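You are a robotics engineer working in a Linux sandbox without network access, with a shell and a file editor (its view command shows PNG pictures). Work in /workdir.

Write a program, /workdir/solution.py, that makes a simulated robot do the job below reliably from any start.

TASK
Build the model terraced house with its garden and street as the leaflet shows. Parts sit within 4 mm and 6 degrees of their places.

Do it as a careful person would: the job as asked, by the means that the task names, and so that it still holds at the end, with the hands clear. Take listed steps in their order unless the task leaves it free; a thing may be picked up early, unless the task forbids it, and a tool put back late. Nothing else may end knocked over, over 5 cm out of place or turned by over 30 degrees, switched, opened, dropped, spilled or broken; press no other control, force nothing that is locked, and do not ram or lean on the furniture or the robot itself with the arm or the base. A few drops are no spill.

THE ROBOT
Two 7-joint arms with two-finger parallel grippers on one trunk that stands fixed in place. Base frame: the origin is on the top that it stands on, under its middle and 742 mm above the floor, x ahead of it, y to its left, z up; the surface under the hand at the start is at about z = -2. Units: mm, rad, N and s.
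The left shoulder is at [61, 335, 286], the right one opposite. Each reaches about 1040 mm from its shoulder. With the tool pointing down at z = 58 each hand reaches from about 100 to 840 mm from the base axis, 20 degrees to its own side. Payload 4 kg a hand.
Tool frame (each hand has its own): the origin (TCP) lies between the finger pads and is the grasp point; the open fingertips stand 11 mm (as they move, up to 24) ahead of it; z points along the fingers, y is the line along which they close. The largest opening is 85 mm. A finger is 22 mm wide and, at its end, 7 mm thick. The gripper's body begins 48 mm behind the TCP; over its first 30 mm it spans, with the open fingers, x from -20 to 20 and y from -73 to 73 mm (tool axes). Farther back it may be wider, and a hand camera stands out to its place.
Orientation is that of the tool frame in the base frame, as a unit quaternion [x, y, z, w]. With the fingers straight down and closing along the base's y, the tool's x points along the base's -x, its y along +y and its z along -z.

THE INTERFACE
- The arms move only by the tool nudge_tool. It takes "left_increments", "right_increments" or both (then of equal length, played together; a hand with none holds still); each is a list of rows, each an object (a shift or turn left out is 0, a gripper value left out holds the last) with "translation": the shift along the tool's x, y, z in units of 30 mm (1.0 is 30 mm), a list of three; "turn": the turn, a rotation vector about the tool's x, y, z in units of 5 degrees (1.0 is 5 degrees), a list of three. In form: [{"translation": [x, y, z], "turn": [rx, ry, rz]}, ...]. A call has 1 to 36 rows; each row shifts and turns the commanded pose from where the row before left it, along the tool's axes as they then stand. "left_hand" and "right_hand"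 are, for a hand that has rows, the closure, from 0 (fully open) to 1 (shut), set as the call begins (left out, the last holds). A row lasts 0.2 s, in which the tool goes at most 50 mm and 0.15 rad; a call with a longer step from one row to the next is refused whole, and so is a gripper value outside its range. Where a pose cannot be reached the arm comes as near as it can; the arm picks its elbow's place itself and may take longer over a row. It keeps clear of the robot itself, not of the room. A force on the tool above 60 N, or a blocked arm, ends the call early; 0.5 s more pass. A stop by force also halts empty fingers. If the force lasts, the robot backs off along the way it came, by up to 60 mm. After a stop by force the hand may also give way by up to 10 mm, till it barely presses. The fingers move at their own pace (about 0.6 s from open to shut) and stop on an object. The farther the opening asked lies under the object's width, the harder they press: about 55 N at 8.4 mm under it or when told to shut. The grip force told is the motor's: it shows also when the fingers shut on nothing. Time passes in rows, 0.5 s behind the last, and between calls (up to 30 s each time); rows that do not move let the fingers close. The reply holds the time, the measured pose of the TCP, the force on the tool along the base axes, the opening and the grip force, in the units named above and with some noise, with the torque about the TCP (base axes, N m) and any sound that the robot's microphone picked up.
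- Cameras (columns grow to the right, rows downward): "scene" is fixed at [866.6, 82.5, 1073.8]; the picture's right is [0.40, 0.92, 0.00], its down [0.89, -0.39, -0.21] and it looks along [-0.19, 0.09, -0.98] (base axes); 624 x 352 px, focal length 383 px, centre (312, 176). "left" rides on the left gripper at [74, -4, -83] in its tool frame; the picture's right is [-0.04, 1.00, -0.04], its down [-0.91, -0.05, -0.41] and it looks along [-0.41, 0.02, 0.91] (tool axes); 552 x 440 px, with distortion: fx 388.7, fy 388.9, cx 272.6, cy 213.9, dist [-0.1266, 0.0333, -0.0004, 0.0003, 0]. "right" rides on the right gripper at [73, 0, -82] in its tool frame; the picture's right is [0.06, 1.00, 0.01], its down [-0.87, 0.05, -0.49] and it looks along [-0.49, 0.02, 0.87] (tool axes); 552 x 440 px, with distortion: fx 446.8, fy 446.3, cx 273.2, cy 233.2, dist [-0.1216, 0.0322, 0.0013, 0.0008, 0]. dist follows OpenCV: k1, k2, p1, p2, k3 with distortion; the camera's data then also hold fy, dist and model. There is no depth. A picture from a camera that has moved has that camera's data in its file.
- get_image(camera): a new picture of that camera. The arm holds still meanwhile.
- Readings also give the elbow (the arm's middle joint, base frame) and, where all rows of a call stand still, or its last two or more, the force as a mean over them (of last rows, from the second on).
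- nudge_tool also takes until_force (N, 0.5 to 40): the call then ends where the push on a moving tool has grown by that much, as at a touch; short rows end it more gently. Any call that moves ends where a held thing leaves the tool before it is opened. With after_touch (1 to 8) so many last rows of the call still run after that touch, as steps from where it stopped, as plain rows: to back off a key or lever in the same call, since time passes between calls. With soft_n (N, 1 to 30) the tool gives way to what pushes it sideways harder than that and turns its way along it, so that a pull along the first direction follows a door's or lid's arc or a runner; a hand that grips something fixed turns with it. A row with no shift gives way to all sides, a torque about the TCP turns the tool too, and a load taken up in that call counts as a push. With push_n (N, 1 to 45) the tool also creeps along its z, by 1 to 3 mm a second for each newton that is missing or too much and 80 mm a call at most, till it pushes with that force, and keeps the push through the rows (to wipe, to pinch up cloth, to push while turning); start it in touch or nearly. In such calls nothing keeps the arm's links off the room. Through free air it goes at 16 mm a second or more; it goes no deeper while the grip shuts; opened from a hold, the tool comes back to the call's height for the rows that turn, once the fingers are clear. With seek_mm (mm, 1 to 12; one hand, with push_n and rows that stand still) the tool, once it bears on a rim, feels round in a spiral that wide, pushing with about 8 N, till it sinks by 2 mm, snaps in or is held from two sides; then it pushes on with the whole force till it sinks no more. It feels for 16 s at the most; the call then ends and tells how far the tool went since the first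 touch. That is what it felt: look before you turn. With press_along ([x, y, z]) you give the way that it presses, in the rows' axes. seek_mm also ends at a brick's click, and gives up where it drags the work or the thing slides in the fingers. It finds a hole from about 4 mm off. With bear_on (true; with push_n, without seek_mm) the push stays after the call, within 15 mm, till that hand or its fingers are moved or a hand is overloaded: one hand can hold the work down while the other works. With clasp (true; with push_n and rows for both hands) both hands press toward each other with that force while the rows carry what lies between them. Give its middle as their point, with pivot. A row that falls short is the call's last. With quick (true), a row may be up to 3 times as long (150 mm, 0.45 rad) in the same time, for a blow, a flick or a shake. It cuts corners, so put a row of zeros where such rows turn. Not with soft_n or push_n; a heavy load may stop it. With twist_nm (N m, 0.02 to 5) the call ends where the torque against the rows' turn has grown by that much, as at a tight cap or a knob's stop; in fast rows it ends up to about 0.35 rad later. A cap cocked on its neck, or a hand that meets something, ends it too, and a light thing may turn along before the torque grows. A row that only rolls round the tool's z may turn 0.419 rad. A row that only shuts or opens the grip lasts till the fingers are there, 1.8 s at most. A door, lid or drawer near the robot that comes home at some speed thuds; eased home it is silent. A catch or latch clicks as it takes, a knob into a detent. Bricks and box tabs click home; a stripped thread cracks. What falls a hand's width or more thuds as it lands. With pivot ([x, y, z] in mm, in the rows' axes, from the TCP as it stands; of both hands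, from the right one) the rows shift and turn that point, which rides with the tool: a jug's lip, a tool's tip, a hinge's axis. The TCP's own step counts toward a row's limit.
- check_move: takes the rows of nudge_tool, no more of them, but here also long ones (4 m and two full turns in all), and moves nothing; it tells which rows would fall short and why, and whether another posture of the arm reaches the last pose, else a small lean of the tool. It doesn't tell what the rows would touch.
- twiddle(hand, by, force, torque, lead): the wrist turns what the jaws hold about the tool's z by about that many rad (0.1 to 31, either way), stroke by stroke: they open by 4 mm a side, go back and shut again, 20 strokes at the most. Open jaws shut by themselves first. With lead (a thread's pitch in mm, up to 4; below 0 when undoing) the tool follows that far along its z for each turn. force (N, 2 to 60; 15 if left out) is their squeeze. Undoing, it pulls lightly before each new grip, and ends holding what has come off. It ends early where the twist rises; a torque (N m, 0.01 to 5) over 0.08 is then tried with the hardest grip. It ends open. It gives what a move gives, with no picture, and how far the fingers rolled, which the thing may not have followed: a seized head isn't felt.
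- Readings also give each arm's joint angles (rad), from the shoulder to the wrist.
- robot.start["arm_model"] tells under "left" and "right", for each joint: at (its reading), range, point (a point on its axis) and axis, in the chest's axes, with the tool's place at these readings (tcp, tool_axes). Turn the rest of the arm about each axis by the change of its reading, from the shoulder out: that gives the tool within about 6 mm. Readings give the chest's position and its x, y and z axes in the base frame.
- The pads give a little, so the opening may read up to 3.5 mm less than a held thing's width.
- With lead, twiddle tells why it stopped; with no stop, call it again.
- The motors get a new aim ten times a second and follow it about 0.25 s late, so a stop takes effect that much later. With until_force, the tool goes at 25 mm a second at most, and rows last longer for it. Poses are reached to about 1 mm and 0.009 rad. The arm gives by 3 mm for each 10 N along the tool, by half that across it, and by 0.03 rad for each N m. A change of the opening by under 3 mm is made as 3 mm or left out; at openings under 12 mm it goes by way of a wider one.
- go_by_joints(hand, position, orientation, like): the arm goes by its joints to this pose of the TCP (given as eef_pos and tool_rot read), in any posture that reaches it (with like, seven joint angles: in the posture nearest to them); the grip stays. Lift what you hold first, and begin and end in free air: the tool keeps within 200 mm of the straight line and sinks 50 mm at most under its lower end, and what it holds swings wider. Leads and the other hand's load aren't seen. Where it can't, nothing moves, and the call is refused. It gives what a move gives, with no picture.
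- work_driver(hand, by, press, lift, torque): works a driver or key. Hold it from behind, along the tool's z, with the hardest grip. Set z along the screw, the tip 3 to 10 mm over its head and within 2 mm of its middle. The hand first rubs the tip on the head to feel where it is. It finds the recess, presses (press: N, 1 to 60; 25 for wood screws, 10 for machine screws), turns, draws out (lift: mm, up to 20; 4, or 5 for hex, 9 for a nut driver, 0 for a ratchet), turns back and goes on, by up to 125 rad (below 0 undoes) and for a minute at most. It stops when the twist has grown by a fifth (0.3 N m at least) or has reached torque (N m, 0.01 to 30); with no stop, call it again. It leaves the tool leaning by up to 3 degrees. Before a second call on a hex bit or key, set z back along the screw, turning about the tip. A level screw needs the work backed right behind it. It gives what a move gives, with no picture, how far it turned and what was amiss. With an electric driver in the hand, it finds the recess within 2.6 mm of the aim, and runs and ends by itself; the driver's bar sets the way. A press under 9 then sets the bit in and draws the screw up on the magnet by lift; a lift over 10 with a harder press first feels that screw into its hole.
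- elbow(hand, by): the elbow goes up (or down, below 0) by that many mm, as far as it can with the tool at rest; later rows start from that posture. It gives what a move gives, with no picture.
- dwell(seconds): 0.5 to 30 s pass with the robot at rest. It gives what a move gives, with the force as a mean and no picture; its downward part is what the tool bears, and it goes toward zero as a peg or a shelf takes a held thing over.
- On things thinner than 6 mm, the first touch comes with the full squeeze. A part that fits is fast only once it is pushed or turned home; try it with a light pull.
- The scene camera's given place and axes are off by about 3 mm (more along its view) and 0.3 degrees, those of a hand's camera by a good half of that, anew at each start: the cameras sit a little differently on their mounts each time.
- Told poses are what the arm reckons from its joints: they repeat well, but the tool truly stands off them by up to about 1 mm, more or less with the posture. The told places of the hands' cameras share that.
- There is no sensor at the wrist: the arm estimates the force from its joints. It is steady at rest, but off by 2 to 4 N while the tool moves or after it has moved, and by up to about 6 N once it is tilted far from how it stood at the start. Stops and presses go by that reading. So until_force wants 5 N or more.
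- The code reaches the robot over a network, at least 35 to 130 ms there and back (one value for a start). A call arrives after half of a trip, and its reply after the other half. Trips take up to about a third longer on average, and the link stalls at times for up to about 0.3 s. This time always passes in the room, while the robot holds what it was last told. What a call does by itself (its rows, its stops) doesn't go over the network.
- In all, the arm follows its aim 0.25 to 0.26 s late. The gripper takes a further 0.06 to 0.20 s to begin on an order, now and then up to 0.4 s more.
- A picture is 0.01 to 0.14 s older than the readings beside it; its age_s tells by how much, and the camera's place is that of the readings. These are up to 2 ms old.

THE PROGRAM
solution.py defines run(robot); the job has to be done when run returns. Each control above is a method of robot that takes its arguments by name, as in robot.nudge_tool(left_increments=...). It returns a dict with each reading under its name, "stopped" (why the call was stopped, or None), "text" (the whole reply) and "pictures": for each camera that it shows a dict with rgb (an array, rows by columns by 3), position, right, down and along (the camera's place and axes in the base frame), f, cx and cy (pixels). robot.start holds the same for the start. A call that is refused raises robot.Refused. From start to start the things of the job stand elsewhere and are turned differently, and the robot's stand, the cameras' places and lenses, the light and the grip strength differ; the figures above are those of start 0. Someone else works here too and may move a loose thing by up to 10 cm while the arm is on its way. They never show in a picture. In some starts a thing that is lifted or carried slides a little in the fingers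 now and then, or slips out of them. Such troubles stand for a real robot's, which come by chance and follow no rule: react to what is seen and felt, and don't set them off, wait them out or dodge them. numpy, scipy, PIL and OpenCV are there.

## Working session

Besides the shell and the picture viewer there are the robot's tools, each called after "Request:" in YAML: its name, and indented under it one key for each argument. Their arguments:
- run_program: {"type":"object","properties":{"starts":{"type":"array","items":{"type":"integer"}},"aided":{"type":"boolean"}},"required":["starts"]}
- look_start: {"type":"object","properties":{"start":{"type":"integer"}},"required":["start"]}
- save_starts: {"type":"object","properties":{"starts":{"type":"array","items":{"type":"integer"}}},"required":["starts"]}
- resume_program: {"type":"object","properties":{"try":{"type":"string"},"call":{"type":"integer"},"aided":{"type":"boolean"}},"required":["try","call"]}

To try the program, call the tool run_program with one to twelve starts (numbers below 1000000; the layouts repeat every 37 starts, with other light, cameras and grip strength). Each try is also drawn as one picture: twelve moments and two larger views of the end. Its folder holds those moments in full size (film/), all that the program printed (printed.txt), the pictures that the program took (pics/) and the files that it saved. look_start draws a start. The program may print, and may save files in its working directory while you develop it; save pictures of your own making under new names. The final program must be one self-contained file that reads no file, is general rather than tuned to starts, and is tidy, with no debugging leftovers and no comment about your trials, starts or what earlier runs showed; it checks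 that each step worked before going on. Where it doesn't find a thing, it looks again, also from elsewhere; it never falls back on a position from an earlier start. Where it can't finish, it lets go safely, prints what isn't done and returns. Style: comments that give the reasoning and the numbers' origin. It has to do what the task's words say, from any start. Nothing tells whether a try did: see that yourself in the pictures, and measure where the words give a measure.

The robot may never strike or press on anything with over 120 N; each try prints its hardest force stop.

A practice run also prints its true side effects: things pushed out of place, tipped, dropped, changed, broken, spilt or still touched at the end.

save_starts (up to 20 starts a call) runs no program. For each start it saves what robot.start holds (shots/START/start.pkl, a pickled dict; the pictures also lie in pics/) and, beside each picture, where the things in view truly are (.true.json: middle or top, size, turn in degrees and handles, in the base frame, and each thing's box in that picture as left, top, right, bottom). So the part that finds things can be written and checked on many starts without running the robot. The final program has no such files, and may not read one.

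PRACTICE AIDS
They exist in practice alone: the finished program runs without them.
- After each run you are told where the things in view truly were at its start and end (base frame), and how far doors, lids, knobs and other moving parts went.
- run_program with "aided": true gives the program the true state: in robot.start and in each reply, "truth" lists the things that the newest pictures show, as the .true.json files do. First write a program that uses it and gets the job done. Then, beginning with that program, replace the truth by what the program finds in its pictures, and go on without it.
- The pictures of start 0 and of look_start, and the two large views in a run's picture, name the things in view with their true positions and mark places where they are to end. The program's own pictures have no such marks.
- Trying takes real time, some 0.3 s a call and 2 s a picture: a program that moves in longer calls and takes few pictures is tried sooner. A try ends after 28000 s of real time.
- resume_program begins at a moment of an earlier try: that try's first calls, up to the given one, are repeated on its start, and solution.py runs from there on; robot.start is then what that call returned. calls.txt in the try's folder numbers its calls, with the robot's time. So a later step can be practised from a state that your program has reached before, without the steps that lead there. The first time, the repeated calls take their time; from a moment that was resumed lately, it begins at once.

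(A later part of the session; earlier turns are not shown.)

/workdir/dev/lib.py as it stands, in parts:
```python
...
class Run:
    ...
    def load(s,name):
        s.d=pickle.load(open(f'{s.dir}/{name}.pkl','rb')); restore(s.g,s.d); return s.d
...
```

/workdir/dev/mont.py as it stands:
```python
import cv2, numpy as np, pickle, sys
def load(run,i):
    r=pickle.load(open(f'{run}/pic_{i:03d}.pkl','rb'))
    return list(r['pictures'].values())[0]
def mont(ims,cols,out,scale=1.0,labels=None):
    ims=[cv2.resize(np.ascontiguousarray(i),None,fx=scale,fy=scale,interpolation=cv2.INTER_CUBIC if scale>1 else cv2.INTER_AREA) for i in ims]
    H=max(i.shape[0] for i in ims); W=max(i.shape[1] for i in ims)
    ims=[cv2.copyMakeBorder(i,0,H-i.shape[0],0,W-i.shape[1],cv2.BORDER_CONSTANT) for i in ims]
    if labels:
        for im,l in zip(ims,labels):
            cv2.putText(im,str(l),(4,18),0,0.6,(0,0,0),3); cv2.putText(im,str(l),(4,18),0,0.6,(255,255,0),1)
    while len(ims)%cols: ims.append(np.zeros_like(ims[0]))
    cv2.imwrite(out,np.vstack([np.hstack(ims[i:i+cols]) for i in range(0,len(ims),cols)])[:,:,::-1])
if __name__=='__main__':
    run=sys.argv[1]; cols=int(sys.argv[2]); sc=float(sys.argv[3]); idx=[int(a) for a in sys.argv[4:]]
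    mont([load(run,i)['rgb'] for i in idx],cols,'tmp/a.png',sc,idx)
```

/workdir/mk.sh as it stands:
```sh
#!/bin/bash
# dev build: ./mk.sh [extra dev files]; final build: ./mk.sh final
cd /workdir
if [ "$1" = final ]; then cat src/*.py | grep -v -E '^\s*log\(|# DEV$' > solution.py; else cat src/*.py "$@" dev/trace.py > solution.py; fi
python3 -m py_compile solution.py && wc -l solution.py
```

```bash
cd /workdir && cat src/03_vision.py src/04_search.py
```

```text
# ---------------------------------------------------------------------------------------------
# Pictures, and fitting shapes to the edges in them
# ---------------------------------------------------------------------------------------------

SHARP, SOFT, BROAD = 1.0, 2.2, 4.5      # px by which edges are blurred to find them from afar
CLOSING_IN = (BROAD, SOFT, SOFT, SHARP, SHARP)


def likeness_table():
    """How like each of COLOURS (rows) every colour of 6 bits a channel (columns) is."""
    logs = np.log(np.array(list(itertools.product(range(2, 256, 4), repeat=3))) + 10)
    traits = np.column_stack([logs[:, 0] - logs[:, 1], logs[:, 2] - logs[:, 1], logs.mean(1)])
    rows = []
    for red, blue, bright in COLOURS.values():
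        low, high = np.array([red, blue, np.log(np.add(bright, 10))]).T
        rows.append(np.exp(-0.5 * length((traits - np.clip(traits, low, high)) / (0.06, 0.06, 0.2)) ** 2))
    return np.array(rows, np.float32)


LIKENESS = likeness_table()


class View:
    """One picture, freed of its distortion, with the camera's pose and the hands as they stood."""

    def __init__(self, picture):
        rgb = np.asarray(picture["rgb"], np.uint8)
        self.pose = self.told = squared(frame(picture["position"], picture["right"], picture["down"], picture["along"]))
        self.arm, self.hands = None, []
        border = 20 if "dist" in picture else 0          # room for the corners, which move outward
        self.f, self.centre = picture["f"], np.array([picture["cx"], picture["cy"]]) - 0.5 + border
        self.size = np.array(rgb.shape[1::-1]) + 2 * border
        lens = np.array([[self.f, 0, picture["cx"] - 0.5],
                         [0, picture.get("fy", self.f), picture["cy"] - 0.5], [0, 0, 1]])
        ideal = np.array([[self.f, 0, self.centre[0]], [0, self.f, self.centre[1]], [0, 0, 1]])
        u, v = cv2.initUndistortRectifyMap(lens, np.asarray(picture.get("dist", np.zeros(5)), float), None,
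                                           ideal, tuple(self.size), cv2.CV_32FC1)
        self.rgb = cv2.remap(rgb, u, v, cv2.INTER_CUBIC, borderMode=cv2.BORDER_REPLICATE)
        self.filled = (u > 2) & (v > 2) & (u < rgb.shape[1] - 3) & (v < rgb.shape[0] - 3)
        self.filled[[0, -1]] = self.filled[:, [0, -1]] = False

    @cached_property
    def tones(self):
        """Each pixel's colour, as a column of the LIKENESS table."""
        return (cv2.GaussianBlur(self.rgb, (0, 0), 0.8) // 4 @ np.array([4096, 64, 1], np.int32)).ravel()

    @cached_property
    def clear(self):
        """Which pixels show the room rather than a hand."""
        pixels = np.stack(np.meshgrid(*[np.arange(2, side, 4) for side in self.size]), -1)
        far = apply(self.pose, 2000 * np.dstack([(pixels - self.centre) / self.f, np.ones(pixels.shape[:2])]))
        hidden = np.zeros(pixels.shape[:2], bool)
        for hand in self.hands:
            inward = inv(hand.pose)
            hidden |= hand.shape.blocks(apply(inward, self.eye), apply(inward, far.reshape(-1, 3)),
                                        2.0, 0.0).reshape(hidden.shape)
        return (self.filled & (cv2.resize(hidden.astype(np.uint8), tuple(self.size)) == 0)).ravel()

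    @cached_property
    def edges(self):
        """For each width of blur, the edges near a pixel: strength times exp(2i * their angle)."""
        image = cv2.GaussianBlur(16 * np.sqrt(self.rgb.astype(np.float32) + 10), (0, 0), 0.8)
        slope = (cv2.Sobel(image, -1, 0, 1) - 1j * cv2.Sobel(image, -1, 1, 0)) / 8
        slope = np.sqrt((slope * slope).sum(2))
        crest = cv2.Canny((-100 * slope.imag).astype(np.int16), (100 * slope.real).astype(np.int16),
                          100, 100, L2gradient=True) > 0
        # The grain and the felt's speckle make slopes of up to about 4 levels a pixel.
        field = crest * slope * slope / (np.abs(slope) ** 2 + 4 ** 2)
        spread = {}
        for blur in (SHARP, SOFT, BROAD):
            both = cv2.GaussianBlur(np.dstack([field.real, field.imag]), (0, 0), blur) * 2.5 * blur
            spread[blur] = (both / np.maximum(length(both), 1)[..., None]).view(np.complex64).ravel()
        return spread

    @property
    def eye(self):
        return self.pose[:3, 3]

    def project(self, points):
        """Pixels and depths of points."""
        local = (points - self.eye) @ self.pose[:3, :3]
        depth = local[..., 2]
        return local[..., :2] / np.maximum(depth, 1)[..., None] * self.f + self.centre, depth

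    def covers(self, points):
        pixels, depth = self.project(points)
        u, v = np.clip(pixels.round().astype(int), 0, self.size - 1).T
        return (depth > 20) & (pixels > 1).all(-1) & (pixels < self.size - 2).all(-1) & self.filled[v, u]

    def shows(self, thing, points, others):
        """Which of these points of a thing (base frame) are in the picture and not hidden."""
        shown = self.covers(points)
        shown[shown] = in_sight(self.eye, points[shown], thing, [*others, *self.hands])
        return shown

    def outline(self, thing, others):
        """A thing's visible edge samples: base-frame points and the stretch each stands for. With None
        for the others, all that the thing does not hide itself."""
        shape = thing.shape
        sight = apply(inv(thing.pose), self.eye) - shape.points
        first, second = ((shape.sides * sight[:, None]).sum(2) > 0).T
        drawn = np.where(shape.sharp, first | second, first ^ second)
        points, steps = apply(thing.pose, shape.points[drawn]), rotate(thing.pose, shape.steps[drawn])
        shown = in_sight(self.eye, points, thing, []) if others is None else self.shows(thing, points, others)
        return points[shown], steps[shown]

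    def edge_lines(self, points, steps):
        """Edge samples in the picture: pixels, unit normals and lengths."""
        pixels = self.project(points)[0]
        along = self.project(points + steps)[0] - pixels
        return pixels, unit(along[:, ::-1] * (1, -1)), length(along)

    def nearest_edges(self, pixels, normals, reach):
        """Along each normal, the offset (px) and contrast of the likeliest edge within reach."""
        offsets = np.arange(-reach - 1.5, reach + 1.6, 0.5)
        image, profile = self.rgb.astype(np.float32), 0
        for aside in (-2, -1, 0, 1, 2):                  # averaging along the edge quiets the grain
            at = (pixels + aside * normals[:, ::-1] * (1, -1))[:, None] + offsets[:, None] * normals[:, None]
            profile = profile + cv2.remap(image, at.astype(np.float32), None, cv2.INTER_CUBIC,
                                          borderMode=cv2.BORDER_REPLICATE) / 5
        slope = length(profile[:, 3:] - profile[:, :-3]) / 1.5
        before, here, after = slope[:, :-2], slope[:, 1:-1], slope[:, 2:]
        offsets = (offsets[3:] + offsets[:-3])[1:-1] / 2
        merit = np.sqrt(here) * ((here >= before) & (here > after)) * np.exp(-0.5 * (offsets / reach) ** 2)
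        pick = np.arange(len(pixels)), merit.argmax(1)
        before, here, after = before[pick], here[pick], after[pick]
        between = 0.25 * (before - after) / np.minimum(before - 2 * here + after, -1e-6)
        return offsets[pick[1]] + np.clip(between, -0.25, 0.25), here * (merit[pick] > 0)


def in_sight(eye, points, thing, others):
    """Which points of a thing can be seen from the eye, past the thing itself and the others."""
    seen = np.ones(len(points), bool)
    reach, rays = length(points - eye), unit(points - eye)
    for other in [thing] + [other for other in others if other is not thing]:
        along = np.clip(rays @ (other.middle - eye), 0, reach)
        near = seen & (length(eye + rays * along[:, None] - other.middle) < other.shape.radius + 3)
        if near.any():
            into = inv(other.pose)
            swell, spare = (-0.25, 0.0) if other is thing else (0.0, 1.5) if other.name == "hand" else (1.0, 6.0)
            seen[near] = ~other.shape.blocks(apply(into, eye), apply(into, points[near]), swell, spare)
    return seen


class Play:
    """A doubt shared by the poses of some things or views: they may shift, turn and grow together.

    The spreads (mm, degrees; one number or three) are along and about the axes of `axes`, a pose in
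    the base frame or, with `own`, in each member's own frame.
    """

    def __init__(self, members, axes, shift, turn, growth=0.0, own=False):
        self.members, self.axes, self.own = members, axes.copy(), own
        self.spread = np.r_[np.ones(3) * shift, np.ones(3) * turn * DEG, growth]
        self.taken, self.change = np.zeros(7), np.eye(4)    # so far: in spreads, and as a matrix

    def rates(self, member, points, gradients):
        """How edges at these points would move in the picture if they moved with a member."""
        if member not in self.members:
            return np.zeros((len(points), 7))
        axes = member.pose @ self.axes if self.own else self.axes
        arms, gradients = apply(inv(axes), points), gradients @ axes[:3, :3]
        return np.column_stack([gradients, np.cross(arms, gradients), (arms * gradients).sum(1)]) * self.spread

    def take(self, step):
        self.taken += step
        step = step * self.spread
        change = self.axes @ pose(step[:3], step[3:6]) @ np.diag([*[1 + step[6]] * 3, 1]) @ inv(self.axes)
        self.change = change @ self.change
        for member in self.members:
            member.pose = member.pose @ change if self.own else change @ member.pose


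def fit(things, views, plays, others=(), reaches=(5, 4, 3, 2, 2, 1.5, 1.5), focus=None):
    """Moves things and views, within their plays, till the things' edges lie on the pictures'.

    Robust least squares, with the search for edges narrowed round by round. Edges far from
    `focus` count less, so that what is measured there does not hang on distant features.
    """
    for reach in reaches:
        rows, misses, weights = [], [], []
        for view, thing in itertools.product(views, things):
            points, steps = view.outline(thing, [*things, *others])
            if len(points) < 4:
                continue
            pixels, normals, lengths = view.edge_lines(points, steps)
            miss, contrast = view.nearest_edges(pixels, normals, reach)
            slant = -((pixels - view.centre) * normals).sum(1) / view.f
            gradients = rotate(view.pose, np.column_stack([normals, slant])) * view.f
            gradients /= view.project(points)[1][:, None]
            rows.append(np.hstack([play.rates(thing, points, gradients) - play.rates(view, points, gradients)
                                   for play in plays]))
            misses.append(miss)
            # One reading for each 4 px of edge, good to half a pixel where the contrast is fair.
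            weight = np.minimum(lengths / 4, 1) * contrast ** 2 / (contrast ** 2 + 15 ** 2) / 0.5 ** 2
            if focus is not None:
                weight /= 1 + (length(points[:, None] - focus).min(1) / 45) ** 2
            weights.append(weight)
        if not rows:
            return
        rows, misses, weights = np.vstack(rows), np.concatenate(misses), np.concatenate(weights)
        taken, step = np.concatenate([play.taken for play in plays]), np.zeros(rows.shape[1])
        for _ in range(4):
            trust = weights / (1 + ((misses - rows @ step) / (0.4 * reach)) ** 2) ** 2
            step = np.linalg.solve(rows.T @ (rows * trust[:, None]) + np.eye(len(step)),
                                   rows.T @ (trust * misses) - taken)
        for play, part in zip(plays, step.reshape(-1, 7)):
            play.take(part)



# ---------------------------------------------------------------------------------------------
# Searching: many poses of a shape are compared with the pictures at once
# ---------------------------------------------------------------------------------------------

def tally(shape, trials, view, blur, edges, spots, stress=np.float32(1)):
    """For each trial pose: the sums of edge agreement, edge weight, colour likeness and colour weight
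    over those of the given edge samples and spots that face the camera and fall in the picture."""
    local = (inv(view.pose)[:3].astype(np.float32) @ trials.astype(np.float32)).transpose(1, 0, 2)
    eyes = np.column_stack([-np.einsum("inj,in->nj", local[..., :3], local[..., 3]),
                            (local[..., 0] ** 2).sum(0)])
    local = np.ascontiguousarray(local)

    def columns(vectors, last):
        return np.vstack([vectors.T, np.ones(len(vectors)) * last]).astype(np.float32)

    def facing(points, normals):
        return eyes @ columns(normals, -(points * normals).sum(1))

    def project(points):
        x, y, depth = local @ columns(points, 1)
        near = 1 / np.maximum(depth, 1)
        x, y = x * near, y * near
        u, v = (np.clip(side * np.float32(view.f) + np.float32(middle + 0.5), 0, int(size) - 1).astype(np.int32)
                for side, middle, size in zip((x, y), view.centre, view.size))
        return x, y, near, v * int(view.size[0]) + u

    x, y, near, pixel = project(shape.points[edges])
    first, second = (facing(shape.points[edges], shape.sides[edges, k]) > 0 for k in (0, 1))
    dx, dy, dz = local @ columns(shape.steps[edges], 0)
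    dx, dy = dx - x * dz, dy - y * dz
    square, field = dx * dx + dy * dy + 1e-9, view.edges[blur][pixel]
    weight = np.sqrt(square) * near * (view.clear[pixel] & ((first ^ second) | first & shape.sharp[edges]))
    # An edge between two faces in view may well be faint, so the outline counts double.
    weight *= stress + stress * (first ^ second)
    agreement = (field.real * (dx * dx - dy * dy) + field.imag * 2 * dx * dy) / square
    _, _, near, pixel = project(shape.spots[spots])
    area = np.maximum(facing(shape.spots[spots], shape.spot_normals[spots]), 0) * near * near * view.clear[pixel]
    likeness = LIKENESS[shape.spot_colours[spots], view.tones[pixel]]
    return np.array([(agreement * weight).sum(1), weight.sum(1), (likeness * area).sum(1), area.sum(1)])


def merit(shape, sums, edge_count, spot_count):
    """Edge agreement times colour likeness, from 0 to 1; less for a pose that is barely in view."""
    unseen = 0.04 / 300                                  # as if 4% more samples, 300 mm off, disagreed
    edges = sums[0] / (sums[1] + unseen * edge_count * length(shape.steps[:50]).mean())
    return np.maximum(edges, 0.01) * sums[2] / (sums[3] + unseen * spot_count / 2)


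class Match:
    """Judges poses near a thing's present one, by those of its samples that nothing hides there."""

    def __init__(self, thing, views, others, count=150):
        self.shape, self.samples = thing.shape, []
        edges = np.arange(min(len(self.shape.points), 12 * count))
        spots = np.arange(min(len(self.shape.spots), 2 * count))
        self.counts = len(edges), len(spots)
        for view in views:
            eye = apply(inv(thing.pose), view.eye)
            # Faces seen nearly edge-on may turn either way within the search.
            slant = (self.shape.sides[edges] * unit(eye - self.shape.points[edges])[:, None]).sum(2)
            drawn = edges[(slant.max(1) > 0) & (self.shape.sharp[edges] | (slant.min(1) < 0.1))]
            turned_to = spots[(self.shape.spot_normals[spots] * (eye - self.shape.spots[spots])).sum(1) > 0]
            shown = view.shows(thing, apply(thing.pose, np.vstack([self.shape.points[drawn],
                                                                   self.shape.spots[turned_to]])), others)
            if shown.any():
                drawn, turned_to = drawn[shown[:len(drawn)]], turned_to[shown[len(drawn):]]
                self.samples.append((view, drawn, turned_to, self.stress(thing, view, drawn)))

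    @staticmethod
    def stress(thing, view, edges):
        """Any long line matches most of a slender outline, so its few crosswise edges count more."""
        _, normals, lengths = view.edge_lines(apply(thing.pose, thing.shape.points[edges]),
                                              rotate(thing.pose, thing.shape.steps[edges]))
        amounts, ways = np.linalg.eigh(normals.T @ (normals * lengths[:, None]))
        stress = 1 + (normals @ ways[:, 0]) ** 2 * np.clip(0.6 * amounts[1] / (amounts[0] + 1e-6) - 1, 0, 8)
        return (stress * lengths.sum() / (stress @ lengths + 1e-6)).astype(np.float32)

    def __call__(self, trials, blur=SHARP):
        sums = sum((tally(self.shape, trials, view, blur, *samples) for view, *samples in self.samples),
                   np.zeros((4, len(trials))))
        return merit(self.shape, sums, *self.counts)


def likelihood(thing, views, others, blur=SOFT):
    return Match(thing, views, others)(thing.pose[None], blur)[0]


def search(thing, views, others, play, blurs=(SOFT, SOFT, SHARP, SHARP), count=120):
    """Moves a thing to the best of many random poses within three times the play's spreads, closing in round
    by round. Returns that pose's merit."""
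    match, random = Match(thing, views, others), np.random.default_rng(0)
    best, spread = np.zeros((1, 7)), 1.0 * (play.spread > 0)
    for blur in blurs:
        taken = best[random.integers(len(best), size=count)] + random.normal(size=(count, 7)) * spread
        taken = np.vstack([best, taken.clip(-3, 3)])
        steps = taken * play.spread
        changes = poses(steps[:, :3], steps[:, 3:6])
        changes[:, :3, :3] *= 1 + steps[:, 6, None, None]
        trials = play.axes @ changes @ (inv(play.axes) @ thing.pose)
        merits = match(trials, blur)
        order = np.argsort(-merits)
        best, spread = taken[order[:5]], spread * 0.55
    thing.pose, play.taken = trials[order[0]], best[0]
    return merits[order[0]]


def sweep(shape, views, places, attitudes, blur=SOFT, wanted=12, middle_shows=True):
    """The likeliest poses, three at most for one spot, out of every attitude at every place.

    Places whose middle has none of the shape's colours drop out first. The rest are judged by a
    few samples, the best eighth of them by more, and so on.
    """
    colours = np.unique(shape.spot_colours)
    middles = places + (attitudes[:, :3] @ np.r_[shape.middle, 1]).mean(0)
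    pixels = [np.clip(view.project(middles)[0].round().astype(int), 0, view.size - 1) @ (1, view.size[0])
              for view in views]
    covered = np.array([view.clear[pixel] for view, pixel in zip(views, pixels)])
    alike = np.array([LIKENESS[colours[:, None], view.tones[pixel]].max(0) for view, pixel in zip(views, pixels)])
    likely = np.flatnonzero(covered.any(0) & ((alike * covered).sum(0) >= 0.3 * middle_shows * covered.sum(0)))
    place, attitude = np.repeat(likely, len(attitudes)), np.tile(np.arange(len(attitudes)), len(likely))

    def trials(which):
        matrices = attitudes[attitude[which]]
        matrices[:, :3, 3] += places[place[which]]
        return matrices

    # Few samples go further when they are such as can be seen from above.
    up = shape.sides @ attitudes[0, 2, :3]
    edges = np.flatnonzero((up.max(1) > -0.1) & (shape.sharp | (up.min(1) < 0.4)))
    spots = np.flatnonzero(shape.spot_normals @ attitudes[0, 2, :3] > -0.1)
    smooth = 1 / (0.12 + shape.sharp[edges].mean())      # of a smooth surface's edges few are outline
    for count in (16, 48, 150):
        if count < 150 and len(place) < 150000 / count:
            continue
        some_edges, some_spots = edges[:int(count * smooth)], spots[:count // 2 + 6]
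        sums = np.zeros((4, len(place)))
        for view, cover in zip(views, covered):
            seen = np.flatnonzero(cover[place])
            for which in np.array_split(seen, 1 + len(seen) * len(some_edges) // 40000):
                sums[:, which] += tally(shape, trials(which), view, blur, some_edges, some_spots)
        order = np.argsort(-merit(shape, sums, len(some_edges), len(some_spots)))[:max(len(place) // 8, 1500)]
        place, attitude = place[order], attitude[order]
    found, rest = [], trials(slice(None))
    rivals = np.zeros(len(rest))
    while len(rest) and len(found) < wanted:
        found.append(rest[0])
        offsets = apply(inv(rest[0]), rest[:, :3] @ np.r_[shape.middle, 1]) - shape.middle
        apart = length(offsets) + shape.radius * np.abs(rest - rest[0])[:, :3, :3].max((1, 2))
        rivals += (np.abs(offsets) < shape.high - shape.middle + 6).all(1)
        keep = (apart > 8 + shape.radius / 6) & (rivals < 3)
        rest, rivals = rest[keep], rivals[keep]
    return found


def spun(shape, attitude, span, step):
    """An attitude, set on z = 0 with its middle over the origin, at headings `step` mm apart at its rim."""
    corners = rotate(attitude, shape.corners - shape.middle)
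    standing = pose(-corners[:, 2].min() * Z) @ attitude @ pose(-shape.middle)
    count = max(1, round(span * length(corners[:, :2]).max() / step))
    return poses(np.zeros(3), np.outer(np.arange(count) * span / count, Z)) @ standing


def toppled(shape, down):
    """The attitude in which a shape comes to rest once it has fallen toward one of its own directions."""
    planes = Solid(shape.corners, None).planes
    weight = np.average([solid.middle for solid in shape.solids], 0, [solid.volume for solid in shape.solids])
    for _ in range(4):
        down = planes[np.argmin(-(planes @ np.r_[weight, 1]) / np.maximum(planes[:, :3] @ down, 1e-6)), :3]
    return pose(turn=Rotation.align_vectors(-Z, down)[0].as_rotvec())


def lattice(half_x, half_y, step):
    return np.array(list(itertools.product(np.arange(-half_x, half_x, step), np.arange(-half_y, half_y, step), [0.0])))
```

```bash
cd /workdir && ./mk.sh && ls runs | tail -12 && cat dev/lib.py | head -80 && cat dev/sn.py && cat lg.sh rs.sh && sed -n 1,200p runs/022_start37/log.txt | cut -c1-190 | grep -v -E "measure|off |watch|lower" | sed -n 20,90p
```

```text
2153 solution.py
018_start38
018_start42
019_start37
019_start38
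019_start39
019_start40
020_start39
021_start38
022_start37
022_start41
022_start42
022_start43
import glob, pickle, sys, time
for _f in sorted(glob.glob('/workdir/src/*.py')): exec(compile(open(_f).read(),_f,'exec'))
from mont import mont
log=print
np.set_printoptions(precision=2,suppress=True,linewidth=160)
def oldview(run,i,start,width=85.2):
    r=pickle.load(open(f'/workdir/runs/{run}/pic_{i:03d}.pkl','rb')); h,p=list(r['pictures'].items())[0]
    s=pickle.load(open(f'/workdir/shots/{start}/start.pkl','rb'))
    v=View(p); v.camera=h; v.truth=r.get('truth')
    if h!='scene':
        T=pose(s[h+'_eef_pos'],Rotation.from_quat(s[h+'_tool_rot']).as_rotvec())
        v.mount=inv(T)@View(s['pictures'][h]).pose
        v.tool=v.pose@inv(v.mount); v.hands=[Thing('hand',hand_shape(width),v.tool)]
    return v
def overlay(v,things,others=(),zoom=2,crop=None,size=None):
    P=[]
    for t in things:
        pts,st=v.outline(t,[*things,*others]); P.append(v.project(pts)[0])
    P=np.vstack(P); lo=np.zeros(2); hi=v.size
    if crop is not None:
        Q=P if crop is True else v.project(apply(crop.pose,crop.shape.corners))[0]
        if len(Q):
            c=(Q.min(0)+Q.max(0))/2; r=min((Q.max(0)-Q.min(0)).max()/2+12,300); lo=c-r; hi=c+r
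            if size: zoom=size/(2*r)
    M=np.array([[zoom,0,-lo[0]*zoom],[0,zoom,-lo[1]*zoom]])
    im=cv2.warpAffine(v.rgb,M,tuple(np.round((hi-lo)*zoom).astype(int)),flags=cv2.INTER_CUBIC)
    for p in (P-lo)*zoom: cv2.circle(im,tuple(np.round(p*16).astype(int)),14,(0,255,255),-1,cv2.LINE_AA,4)
    return im
NAMES={'model house plot':'plot','yard wall':'yard wall','front door wall':'door wall','two window wall':'window wall','plain brick wall':'plain wall','bay window':'bay window','bay roof':'bay roof','slate roof':'roof','chimney stack':'stack','chimney pot':'pot','tiled path':'path','garden railing':'railing'}
SC=[.992,.937,.945,.963,.940,.996,.988,.926,.943,.975,.963,.978]
def truth_things(T,s):
    out=[]
    for t in T:
        if t['name'] not in NAMES: continue
        n=NAMES[t['name']]; sh=model(n,s); R=pose(turn=(0,0,t['yaw']*DEG))
        c=np.array(t['centre']); c[2]=t['foot_top_z'][0]-sh.low[2]+sh.middle[2]
        th=Thing(n,sh,pose(c)@R@pose(-sh.middle)); th.t=t; out.append(th)
    return out
def ortho(V,T,xs,ys,z=0,res=1.0,grid=50):
    gx,gy=np.meshgrid(np.arange(*xs,res),np.arange(*ys,res)[::-1]); P=apply(T,np.stack([gx,gy,gx*0+z],-1).reshape(-1,3))
    best=np.full(len(P),1e9); out=np.zeros((len(P),3),np.uint8)
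    for v in V:
        ok=v.covers(P); px=v.project(P)[0]; d=length((P-v.eye)[:,:2])+1000*((px[:,1]>270)&(abs(px[:,0]-296)>120))*(v.camera!='scene')+500*(v.camera=='scene')
        k=ok&(d<best); best[k]=d[k]
        out[k]=cv2.remap(v.rgb,px.reshape(*gx.shape,2).astype(np.float32),None,cv2.INTER_LINEAR).reshape(-1,3)[k]
    im=out.reshape(*gx.shape,3).copy()
    for x in range(-1000,1001,grid):
        u=int((x-xs[0])/res); cv2.line(im,(u,0),(u,8),(255,255,0),1); cv2.putText(im,str(x),(u+2,20),0,0.4,(255,255,0),1)
        w=int((ys[1]-x)/res); cv2.line(im,(0,w),(8,w),(255,255,0),1); cv2.putText(im,str(x),(10,w+4),0,0.4,(255,255,0),1)
        for y in range(-1000,1001,grid): cv2.circle(im,(u,int((ys[1]-y)/res)),1,(255,255,0),-1)
    return im
class Replay:
    def __init__(s,run):
        s.dir=glob.glob(f'/workdir/runs/{run}')[0]; s.start=pickle.load(open(s.dir+'/start.pkl','rb')); s.rig=Rig(s); s.count=len(glob.glob(s.dir+'/pic_*.pkl'))
    def get_image(s,camera): return s.d
    def view(s,i,told=True):
        d=s.d=pickle.load(open(f'{s.dir}/pic_{i:03d}.pkl','rb')); cam=list(d['pictures'])[0]
        for a in s.rig.arms:
            k=d['arms'][a.side]; a.pose,a.width,a.joints=k['pose'],k['width'],k['joints']
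        v=Rig.picture(s.rig,getattr(s.rig,cam,None)); v.camera=cam; v.truth=d['truth']; v.d=d; v.n=i
        if not told: v.pose=d['pose']
        return v
def world(st,pre='w'):
    r=Replay(f'008_start{st}'); g=r.rig=TOP(r); g.dbg={}
    W,g.scale,trims=pickle.load(open(f'/workdir/tmp/{pre}{st}.pkl','rb'))
    for a,t in zip(g.arms,trims): a.trim=t
    g.things=[Thing(n,Shape([(box(900, 900, (-30, 0)), "wood")], pitch=100) if n=='table' else model(n,1.0 if n=='leaflet' else g.scale),p) for n,p in W]
    g.plot,g.mat,g.leaflet=g.things[:3]
    V=[r.view(i) for i in range(2,19) if i!=10]
    return r,g,V
TOP=Table

def restore(g,d):
    g.scale=d['scale']
    g.things=[Thing(n,Shape([(box(900, 900, (-30, 0)), "wood")], pitch=100) if n=='table' else model(n,1.0 if n=='leaflet' else g.scale),p) for n,p in d['things']]
    if len(g.things)>2: g.plot,g.mat,g.leaflet=g.things[:3]
    g.built={g.things[a]:LEAFLET[b] for a,b in d.get('built2') or [(a,k) for k,(a,b) in enumerate(d.get('built',[]))]}; g.left.aside=d.get('aside',680)
    for t,m in zip(g.things,d.get('merits',[1]*99)): t.merit=m
    g.missing=list(d['missing'])
    for a in g.arms:
# python3 dev/sn.py RUN [-r radius] idx...  : overlay of the fitted things at a measure
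from lib import *
args=sys.argv[2:]; R=None
if args[0]=='-r': R=float(args[1]); args=args[2:]
r=Run(sys.argv[1]); ims=[]
for i in map(int,args):
    s=pickle.load(open(f'{r.dir}/snap_{i:03d}.pkl','rb'))
    for n,p in s['views']:
        v=r.view(n); v.pose=p
        for t,(_,q) in zip(r.g.things,s['things']): t.pose=q
        T=[r.g.things[k] for k in s['drawn']]
        c=Thing('c',Shape([(box(R,R,R),'wood')]),T[0].pose) if R else Thing('c',Shape([(T[0].shape.corners*(1.25,1,1.2)-(0,0,20),'wood')]),T[0].pose)
        ims.append(overlay(v,T,r.g.things,crop=c,size=600))
mont(ims,2,'/workdir/tmp/a.png')
#!/bin/bash
# ./lg.sh RUN [from-pattern]: compact log
sed -n "/${2:-==}/,\$p" /workdir/runs/$1/log.txt | sed '/Traceback/,$d' | tr -s ' ' | sed 's/\[ /[/g; s/ \]/]/g; s/ [0-9]*s\]/]/' | cut -c1-200
#!/bin/bash
# ./rs.sh RUN CALL [dev files]: build a solution that resumes from step_CALL.pkl of that run
cd /workdir; R=$1; C=$2; shift; shift
python3 - <<PY
import base64,re
src=open('dev/lib.py').read(); a=src.index('def restore'); b=src.index('class Run')
blob=base64.b64encode(open('runs/$R/step_$C.pkl','rb').read())
open('tmp/resume.py','w').write('\n'+src[a:b]+f'''
def _survey(self):
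    import base64,pickle
    restore(self,pickle.loads(base64.b64decode({blob!r}))); _S['c']+=$C
    for a in self.arms: a.read(self.robot.start)
Table.survey=_survey
_init=Rig.__init__
def _rig(self,robot):
    for c in ('left','right'): robot.start['pictures'][c]=robot.get_image(camera=c)['pictures'][c]
    _pk.dump(robot.start,open('start.pkl','wb'))
    _init(self,robot)
Rig.__init__=_rig
''')
PY
./mk.sh tmp/resume.py "$@"
[87 109s]   find pot (array([ 635.41, -126.35,   15.17]), array([0., 0., 1.]), 1.21)
[87 109s]   find pot (array([719.63, 243.08,  15.26]), array([0., 0., 1.]), 1.2)
[87 109s] walls [array([  8.94, -12.58,  20.35]), array([-2.96,  6.29, -8.68]), array([ 8.38, -7.72, -1.48]), array([  4.58, -10.79,  14.24])]
[87 109s] == plain wall
[91 145s]   review plain wall 1.0 1.07 [-0.25 -0.69 -0.16] 21
[91 145s]  plan left [ 509.1  -194.97   38.2 ] w 4 tip [-5.48  0.   51.45] cost 0.22 0.31 z [-0.17 -0.   -0.98]
[96 152s]   hover 22 1.16 [-0.62 -2.12  0.  ] [0.   0.   0.08]
[99 157s]   shut 3.8 4.0 [-0.41  0.63 -0.37]
[103 162s] TOPPLED
[103 162s] MISHAP toppled on purpose
[129 192s]   house 23 0.61 [-0.12 -0.16  0.6 ]
[155 216s]   find plain wall (array([ 543.81, -196.05,   18.65]), array([-0.  ,  0.94,  0.33]), 1.31)
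[155 216s] walls []
[155 216s] == plain wall
[159 232s]   review plain wall 1.0 1.12 [-0.33 -0.5  -0.08] 34
[159 232s]  plan left [ 459.82 -207.78   38.2 ] w 4 tip [ 8.02  0.   44.39] cost 0.2 0.44 z [ 0.  0. -1.]
[164 239s]   hover 35 1.19 [-0.56 -1.91  0.  ] [0.   0.   0.16]
[167 244s]   shut 3.8 4.0 [-0.29  0.27 -0.38]
[190 282s]   in place plain wall 40 1.25 [-1.  -0.3  0. ]
[196 298s] == plain wall
[200 305s]   review plain wall 1.0 0.99 [ 0.21 -0.49 -0.31] 42
[200 305s]  plan right [ 674.04 -193.01   38.2 ] w 4 tip [ 8.02  0.   44.39] cost 0.0 0.46 z [ 0.  0. -1.]
[205 311s]   hover 43 1.11 [-0.34 -0.69  0.  ] [ 0.    0.   -0.03]
[208 317s]   shut 3.8 4.0 [-0.32 -0.42  0.12]
[229 354s]   in place plain wall 48 1.16 [-0.74 -0.42  0.29]
[234 368s] == door wall
[238 374s]   review door wall 1.0 1.02 [-0.48 -0.72  0.35] 50
[238 374s]  plan left [541.98 -30.35  38.2 ] w 4 tip [-2.53 -0.   46.54] cost 0.04 0.27 z [-0.    0.17 -0.98]
[243 380s]   hover 51 1.18 [-0.94 -0.23  0.  ] [ 0.    0.   -0.12]
[246 386s]   shut 3.8 4.0 [-0.69  0.24  0.24]
[250 391s] TOPPLED
[250 391s] MISHAP toppled on purpose
[276 423s]   house 52 0.58 [0.76 0.   1.17]
[302 448s]   find long wall (array([521.88, -33.97,  19.54]), array([-0.  ,  1.  ,  0.01]), 0.95)
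[302 448s] walls [array([  1.36, -25.49,  -4.85])]
[302 448s] == door wall
[306 463s]   review door wall 1.0 1.25 [ 0.09 -0.29  0.53] 63
[306 463s] MISHAP no hand can bring the door wall to its place
[331 492s]   house 64 0.59 [-0.09 -0.   -0.37]
[358 519s]   find long wall (array([521.62, -33.81,  19.  ]), array([0.  , 1.  , 0.01]), 0.98)
[358 519s] walls [array([  0.  , -23.34,  -4.25])]
[358 519s] == door wall
[362 535s]   review door wall 1.0 0.16 [ 0.01 -0.23  1.25] 75
[384 554s]   find long wall (array([521.91, -34.09,  19.69]), array([0., 1., 0.]), 0.97)
[384 554s] walls [array([  0.  , -23.37,  -5.44])]
[388 568s]   review door wall 1.0 0.13 [-0.09 -0.35  0.42] 81
[410 588s]   find long wall (array([521.8 , -33.98,  19.39]), array([0.  , 1.  , 0.01]), 0.98)
[410 588s] walls [array([  0.  , -23.16,  -3.8 ])]
[414 603s]   review door wall 1.0 0.1 [ 0.05 -0.58  1.44] 87
[436 623s]   find long wall (array([521.69, -34.21,  18.9 ]), array([0.  , 1.  , 0.02]), 0.96)
[436 623s] walls [array([  0.  , -23.64,  -5.88])]
[440 637s]   review door wall 1.0 0.13 [0.29 0.31 0.75] 93
[462 657s]   find long wall (array([521.73, -33.89,  19.03]), array([0.01, 1.  , 0.  ]), 0.95)
[462 657s] walls [array([  0.  , -23.2 ,  -4.47])]
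[466 671s]   review door wall 1.0 0.09 [ 0.22 -0.52  2.21] 99
[488 691s]   find long wall (array([521.61, -34.07,  19.44]), array([0.  , 1.  , 0.01]), 0.96)
[488 691s] walls [array([  0.  , -23.53,  -4.41])]
[488 691s] MISHAP the door wall does not stay put
[510 722s]   house 105 0.59 [ 0.14 -0.12 -0.08]
[510 722s] == door wall
[514 728s]   review door wall 1.0 0.14 [ 0.34 -0.09  0.99] 110
[536 748s]   find long wall (array([521.67, -34.12,  19.15]), array([0.  , 1.  , 0.01]), 0.98)
[536 748s] walls [array([  0.  , -23.34,  -3.83])]
[540 763s]   review door wall 1.0 0.16 [-0.14  0.29  1.09] 116
[562 783s]   find long wall (array([521.65, -34.06,  18.88]), array([0.  , 1.  , 0.01]), 0.94)
[562 783s] walls [array([  0.  , -23.29,  -3.49])]
[566 799s]   review door wall 1.0 0.07 [ 0.29 -0.15  1.2 ] 122
[588 819s]   find long wall (array([521.79, -34.19,  19.25]), array([0., 1., 0.]), 0.96)
[588 819s] walls [array([  0.  , -23.45,  -4.3 ])]
[592 834s]   review door wall 1.0 0.14 [ 0.01 -0.23  1.25] 128
[614 853s]   find long wall (array([521.87, -34.11,  19.71]), array([0.  , 1.  , 0.01]), 0.97)
```

```bash
cd /workdir/dev && sed -n 80,120p lib.py; cat mont.py; cat > v1.py <<'E'
# python3 v1.py RUN:idx ... raw pictures
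from lib import *
ims=[]
for a in sys.argv[1:]:
    r,i=a.split(':'); d=pickle.load(open(glob.glob(f'/workdir/runs/{r}/pic_{int(i):03d}.pkl')[0],'rb'))
    im=np.array(list(d['pictures'].values())[0]['rgb'],np.uint8); im=cv2.resize(im,(552,440)); cv2.putText(im,a,(5,15),0,0.5,(255,255,0),1); ims.append(im)
mont(ims,3,'/workdir/tmp/a.png')
E
grep -n -E "review (door|plain) wall|MISHAP|TOPPLED" ../runs/022_start41/log.txt | head -12;  grep -n -E "review (door|plain) wall|MISHAP|TOPPLED" ../runs/022_start42/log.txt | head -32
```

```text
    for a in g.arms:
        k=d['arms'][a.side]; a.pose,a.width,a.joints,a.hold,a.mount=k['pose'],k['width'],k['joints'],k['hold'],k['mount']; a.grip=k.get('grip',a.hold); a.load=k['load'] and g.things[k['load']]
class Run:
    def __init__(s,run):
        s.dir=glob.glob(f'/workdir/runs/{run}')[0]; s.start=pickle.load(open(s.dir+'/start.pkl','rb')); s.g=Builder(s)
    def get_image(s,camera): return s.d
    def load(s,name):
        s.d=pickle.load(open(f'{s.dir}/{name}.pkl','rb')); restore(s.g,s.d); return s.d
    def view(s,i):
        d=s.load(f'pic_{i:03d}'); cam=list(d['pictures'])[0]
        v=Rig.picture(s.g,getattr(s.g,cam,None)); v.camera=cam; v.truth=d['truth']; v.n=i
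        return v
def snap(*a,**k): pass
dump=snap
import cv2, numpy as np, pickle, sys
def load(run,i):
    r=pickle.load(open(f'{run}/pic_{i:03d}.pkl','rb'))
    return list(r['pictures'].values())[0]
def mont(ims,cols,out,scale=1.0,labels=None):
    ims=[cv2.resize(np.ascontiguousarray(i),None,fx=scale,fy=scale,interpolation=cv2.INTER_CUBIC if scale>1 else cv2.INTER_AREA) for i in ims]
    H=max(i.shape[0] for i in ims); W=max(i.shape[1] for i in ims)
    ims=[cv2.copyMakeBorder(i,0,H-i.shape[0],0,W-i.shape[1],cv2.BORDER_CONSTANT) for i in ims]
    if labels:
        for im,l in zip(ims,labels):
            cv2.putText(im,str(l),(4,18),0,0.6,(0,0,0),3); cv2.putText(im,str(l),(4,18),0,0.6,(255,255,0),1)
    while len(ims)%cols: ims.append(np.zeros_like(ims[0]))
    cv2.imwrite(out,np.vstack([np.hstack(ims[i:i+cols]) for i in range(0,len(ims),cols)])[:,:,::-1])
if __name__=='__main__':
    run=sys.argv[1]; cols=int(sys.argv[2]); sc=float(sys.argv[3]); idx=[int(a) for a in sys.argv[4:]]
    mont([load(run,i)['rgb'] for i in idx],cols,'tmp/a.png',sc,idx)
24:[91 141s]   review plain wall 1.0 1.12 [ 0.21  0.47 -0.22] 21
28:[103 157s] TOPPLED
29:[103 157s] MISHAP toppled on purpose
34:[159 226s]   review plain wall 1.0 1.16 [0. 0. 0.] 34
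45:[199 293s]   review plain wall 1.0 0.57 [ 2.25 -0.25 -0.05] 42
48:[225 318s]   review plain wall 1.0 1.1 [ 0.25 -0.1   0.1 ] 48
60:[269 392s]   review door wall 1.0 1.07 [ 1.19 -0.43 -0.  ] 58
64:[281 409s] TOPPLED
65:[281 409s] MISHAP toppled on purpose
70:[337 475s]   review door wall 1.0 1.27 [-0.21  0.08  0.2 ] 71
71:[337 475s] MISHAP no hand can bring the door wall to its place
76:[391 537s]   review door wall 1.0 1.3 [-0.31  0.28  0.98] 83
24:[91 147s]   review plain wall 1.0 1.1 [ 0.3   0.57 -0.13] 21
28:[103 164s] TOPPLED
29:[103 164s] MISHAP toppled on purpose
34:[158 230s]   review plain wall 1.0 1.04 [ 0.54 -0.27 -0.07] 34
45:[199 301s]   review plain wall 1.0 1.12 [ 0.26 -0.06  0.1 ] 42
49:[208 316s] MISHAP the plain wall has slipped out
51:[237 349s]   review plain wall 1.0 0.49 [ 0.46 -0.88  1.45] 49
55:[263 378s]   review plain wall 1.0 1.11 [ 0.22  0.6  -0.13] 55
66:[301 446s]   review door wall 1.0 1.06 [ 0.29 -0.17  0.02] 63
70:[313 463s] TOPPLED
71:[313 463s] MISHAP toppled on purpose
76:[370 536s]   review door wall 1.0 1.23 [-0.25 -0.41 -0.32] 76
77:[370 536s] MISHAP no hand can bring the door wall to its place
82:[426 604s]   review door wall 1.0 1.27 [ 0.13  0.33 -1.15] 88
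112:[532 800s] MISHAP there is no clear way for the left arm
134:[649 990s] MISHAP the bay window has slipped out
175:[844 1331s]   review plain wall 1.0 0.48 [-0.67 -0.56  0.34] 164
178:[870 1358s]   review plain wall 1.0 1.26 [0.3  0.07 0.68] 170
191:[922 1452s]   review plain wall 1.0 0.79 [ 0.12 -0.05 -0.34] 179
192:[922 1452s] MISHAP no hand can bring the plain wall to its place
197:[976 1509s]   review plain wall 1.0 1.3 [0. 0. 0.] 191
198:[976 1509s] MISHAP no hand can bring the plain wall to its place
203:[1030 1568s]   review plain wall 1.0 1.33 [-0.03 -0.19  0.91] 203
204:[1030 1568s] MISHAP no hand can bring the plain wall to its place
209:[1084 1627s]   review plain wall 1.0 1.31 [-0.34  0.19  0.48] 215
210:[1084 1627s] MISHAP no hand can bring the plain wall to its place
215:[1138 1685s]   review plain wall 1.0 1.3 [0.02 0.05 0.19] 227
216:[1138 1685s] MISHAP no hand can bring the plain wall to its place
221:[1192 1745s]   review plain wall 1.0 1.3 [0.13 0.26 0.22] 239
222:[1192 1745s] MISHAP no hand can bring the plain wall to its place
227:[1247 1806s]   review plain wall 1.0 1.28 [-0.26 -0.31  0.38] 251
228:[1247 1806s] MISHAP no hand can bring the plain wall to its place
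```

```bash
cd /workdir/dev && python3 v1.py 022_start37:63 022_start41:71 022_start42:76 022_start42:179 022_start42:191 022_start37:34
```

```text
(no output)
```

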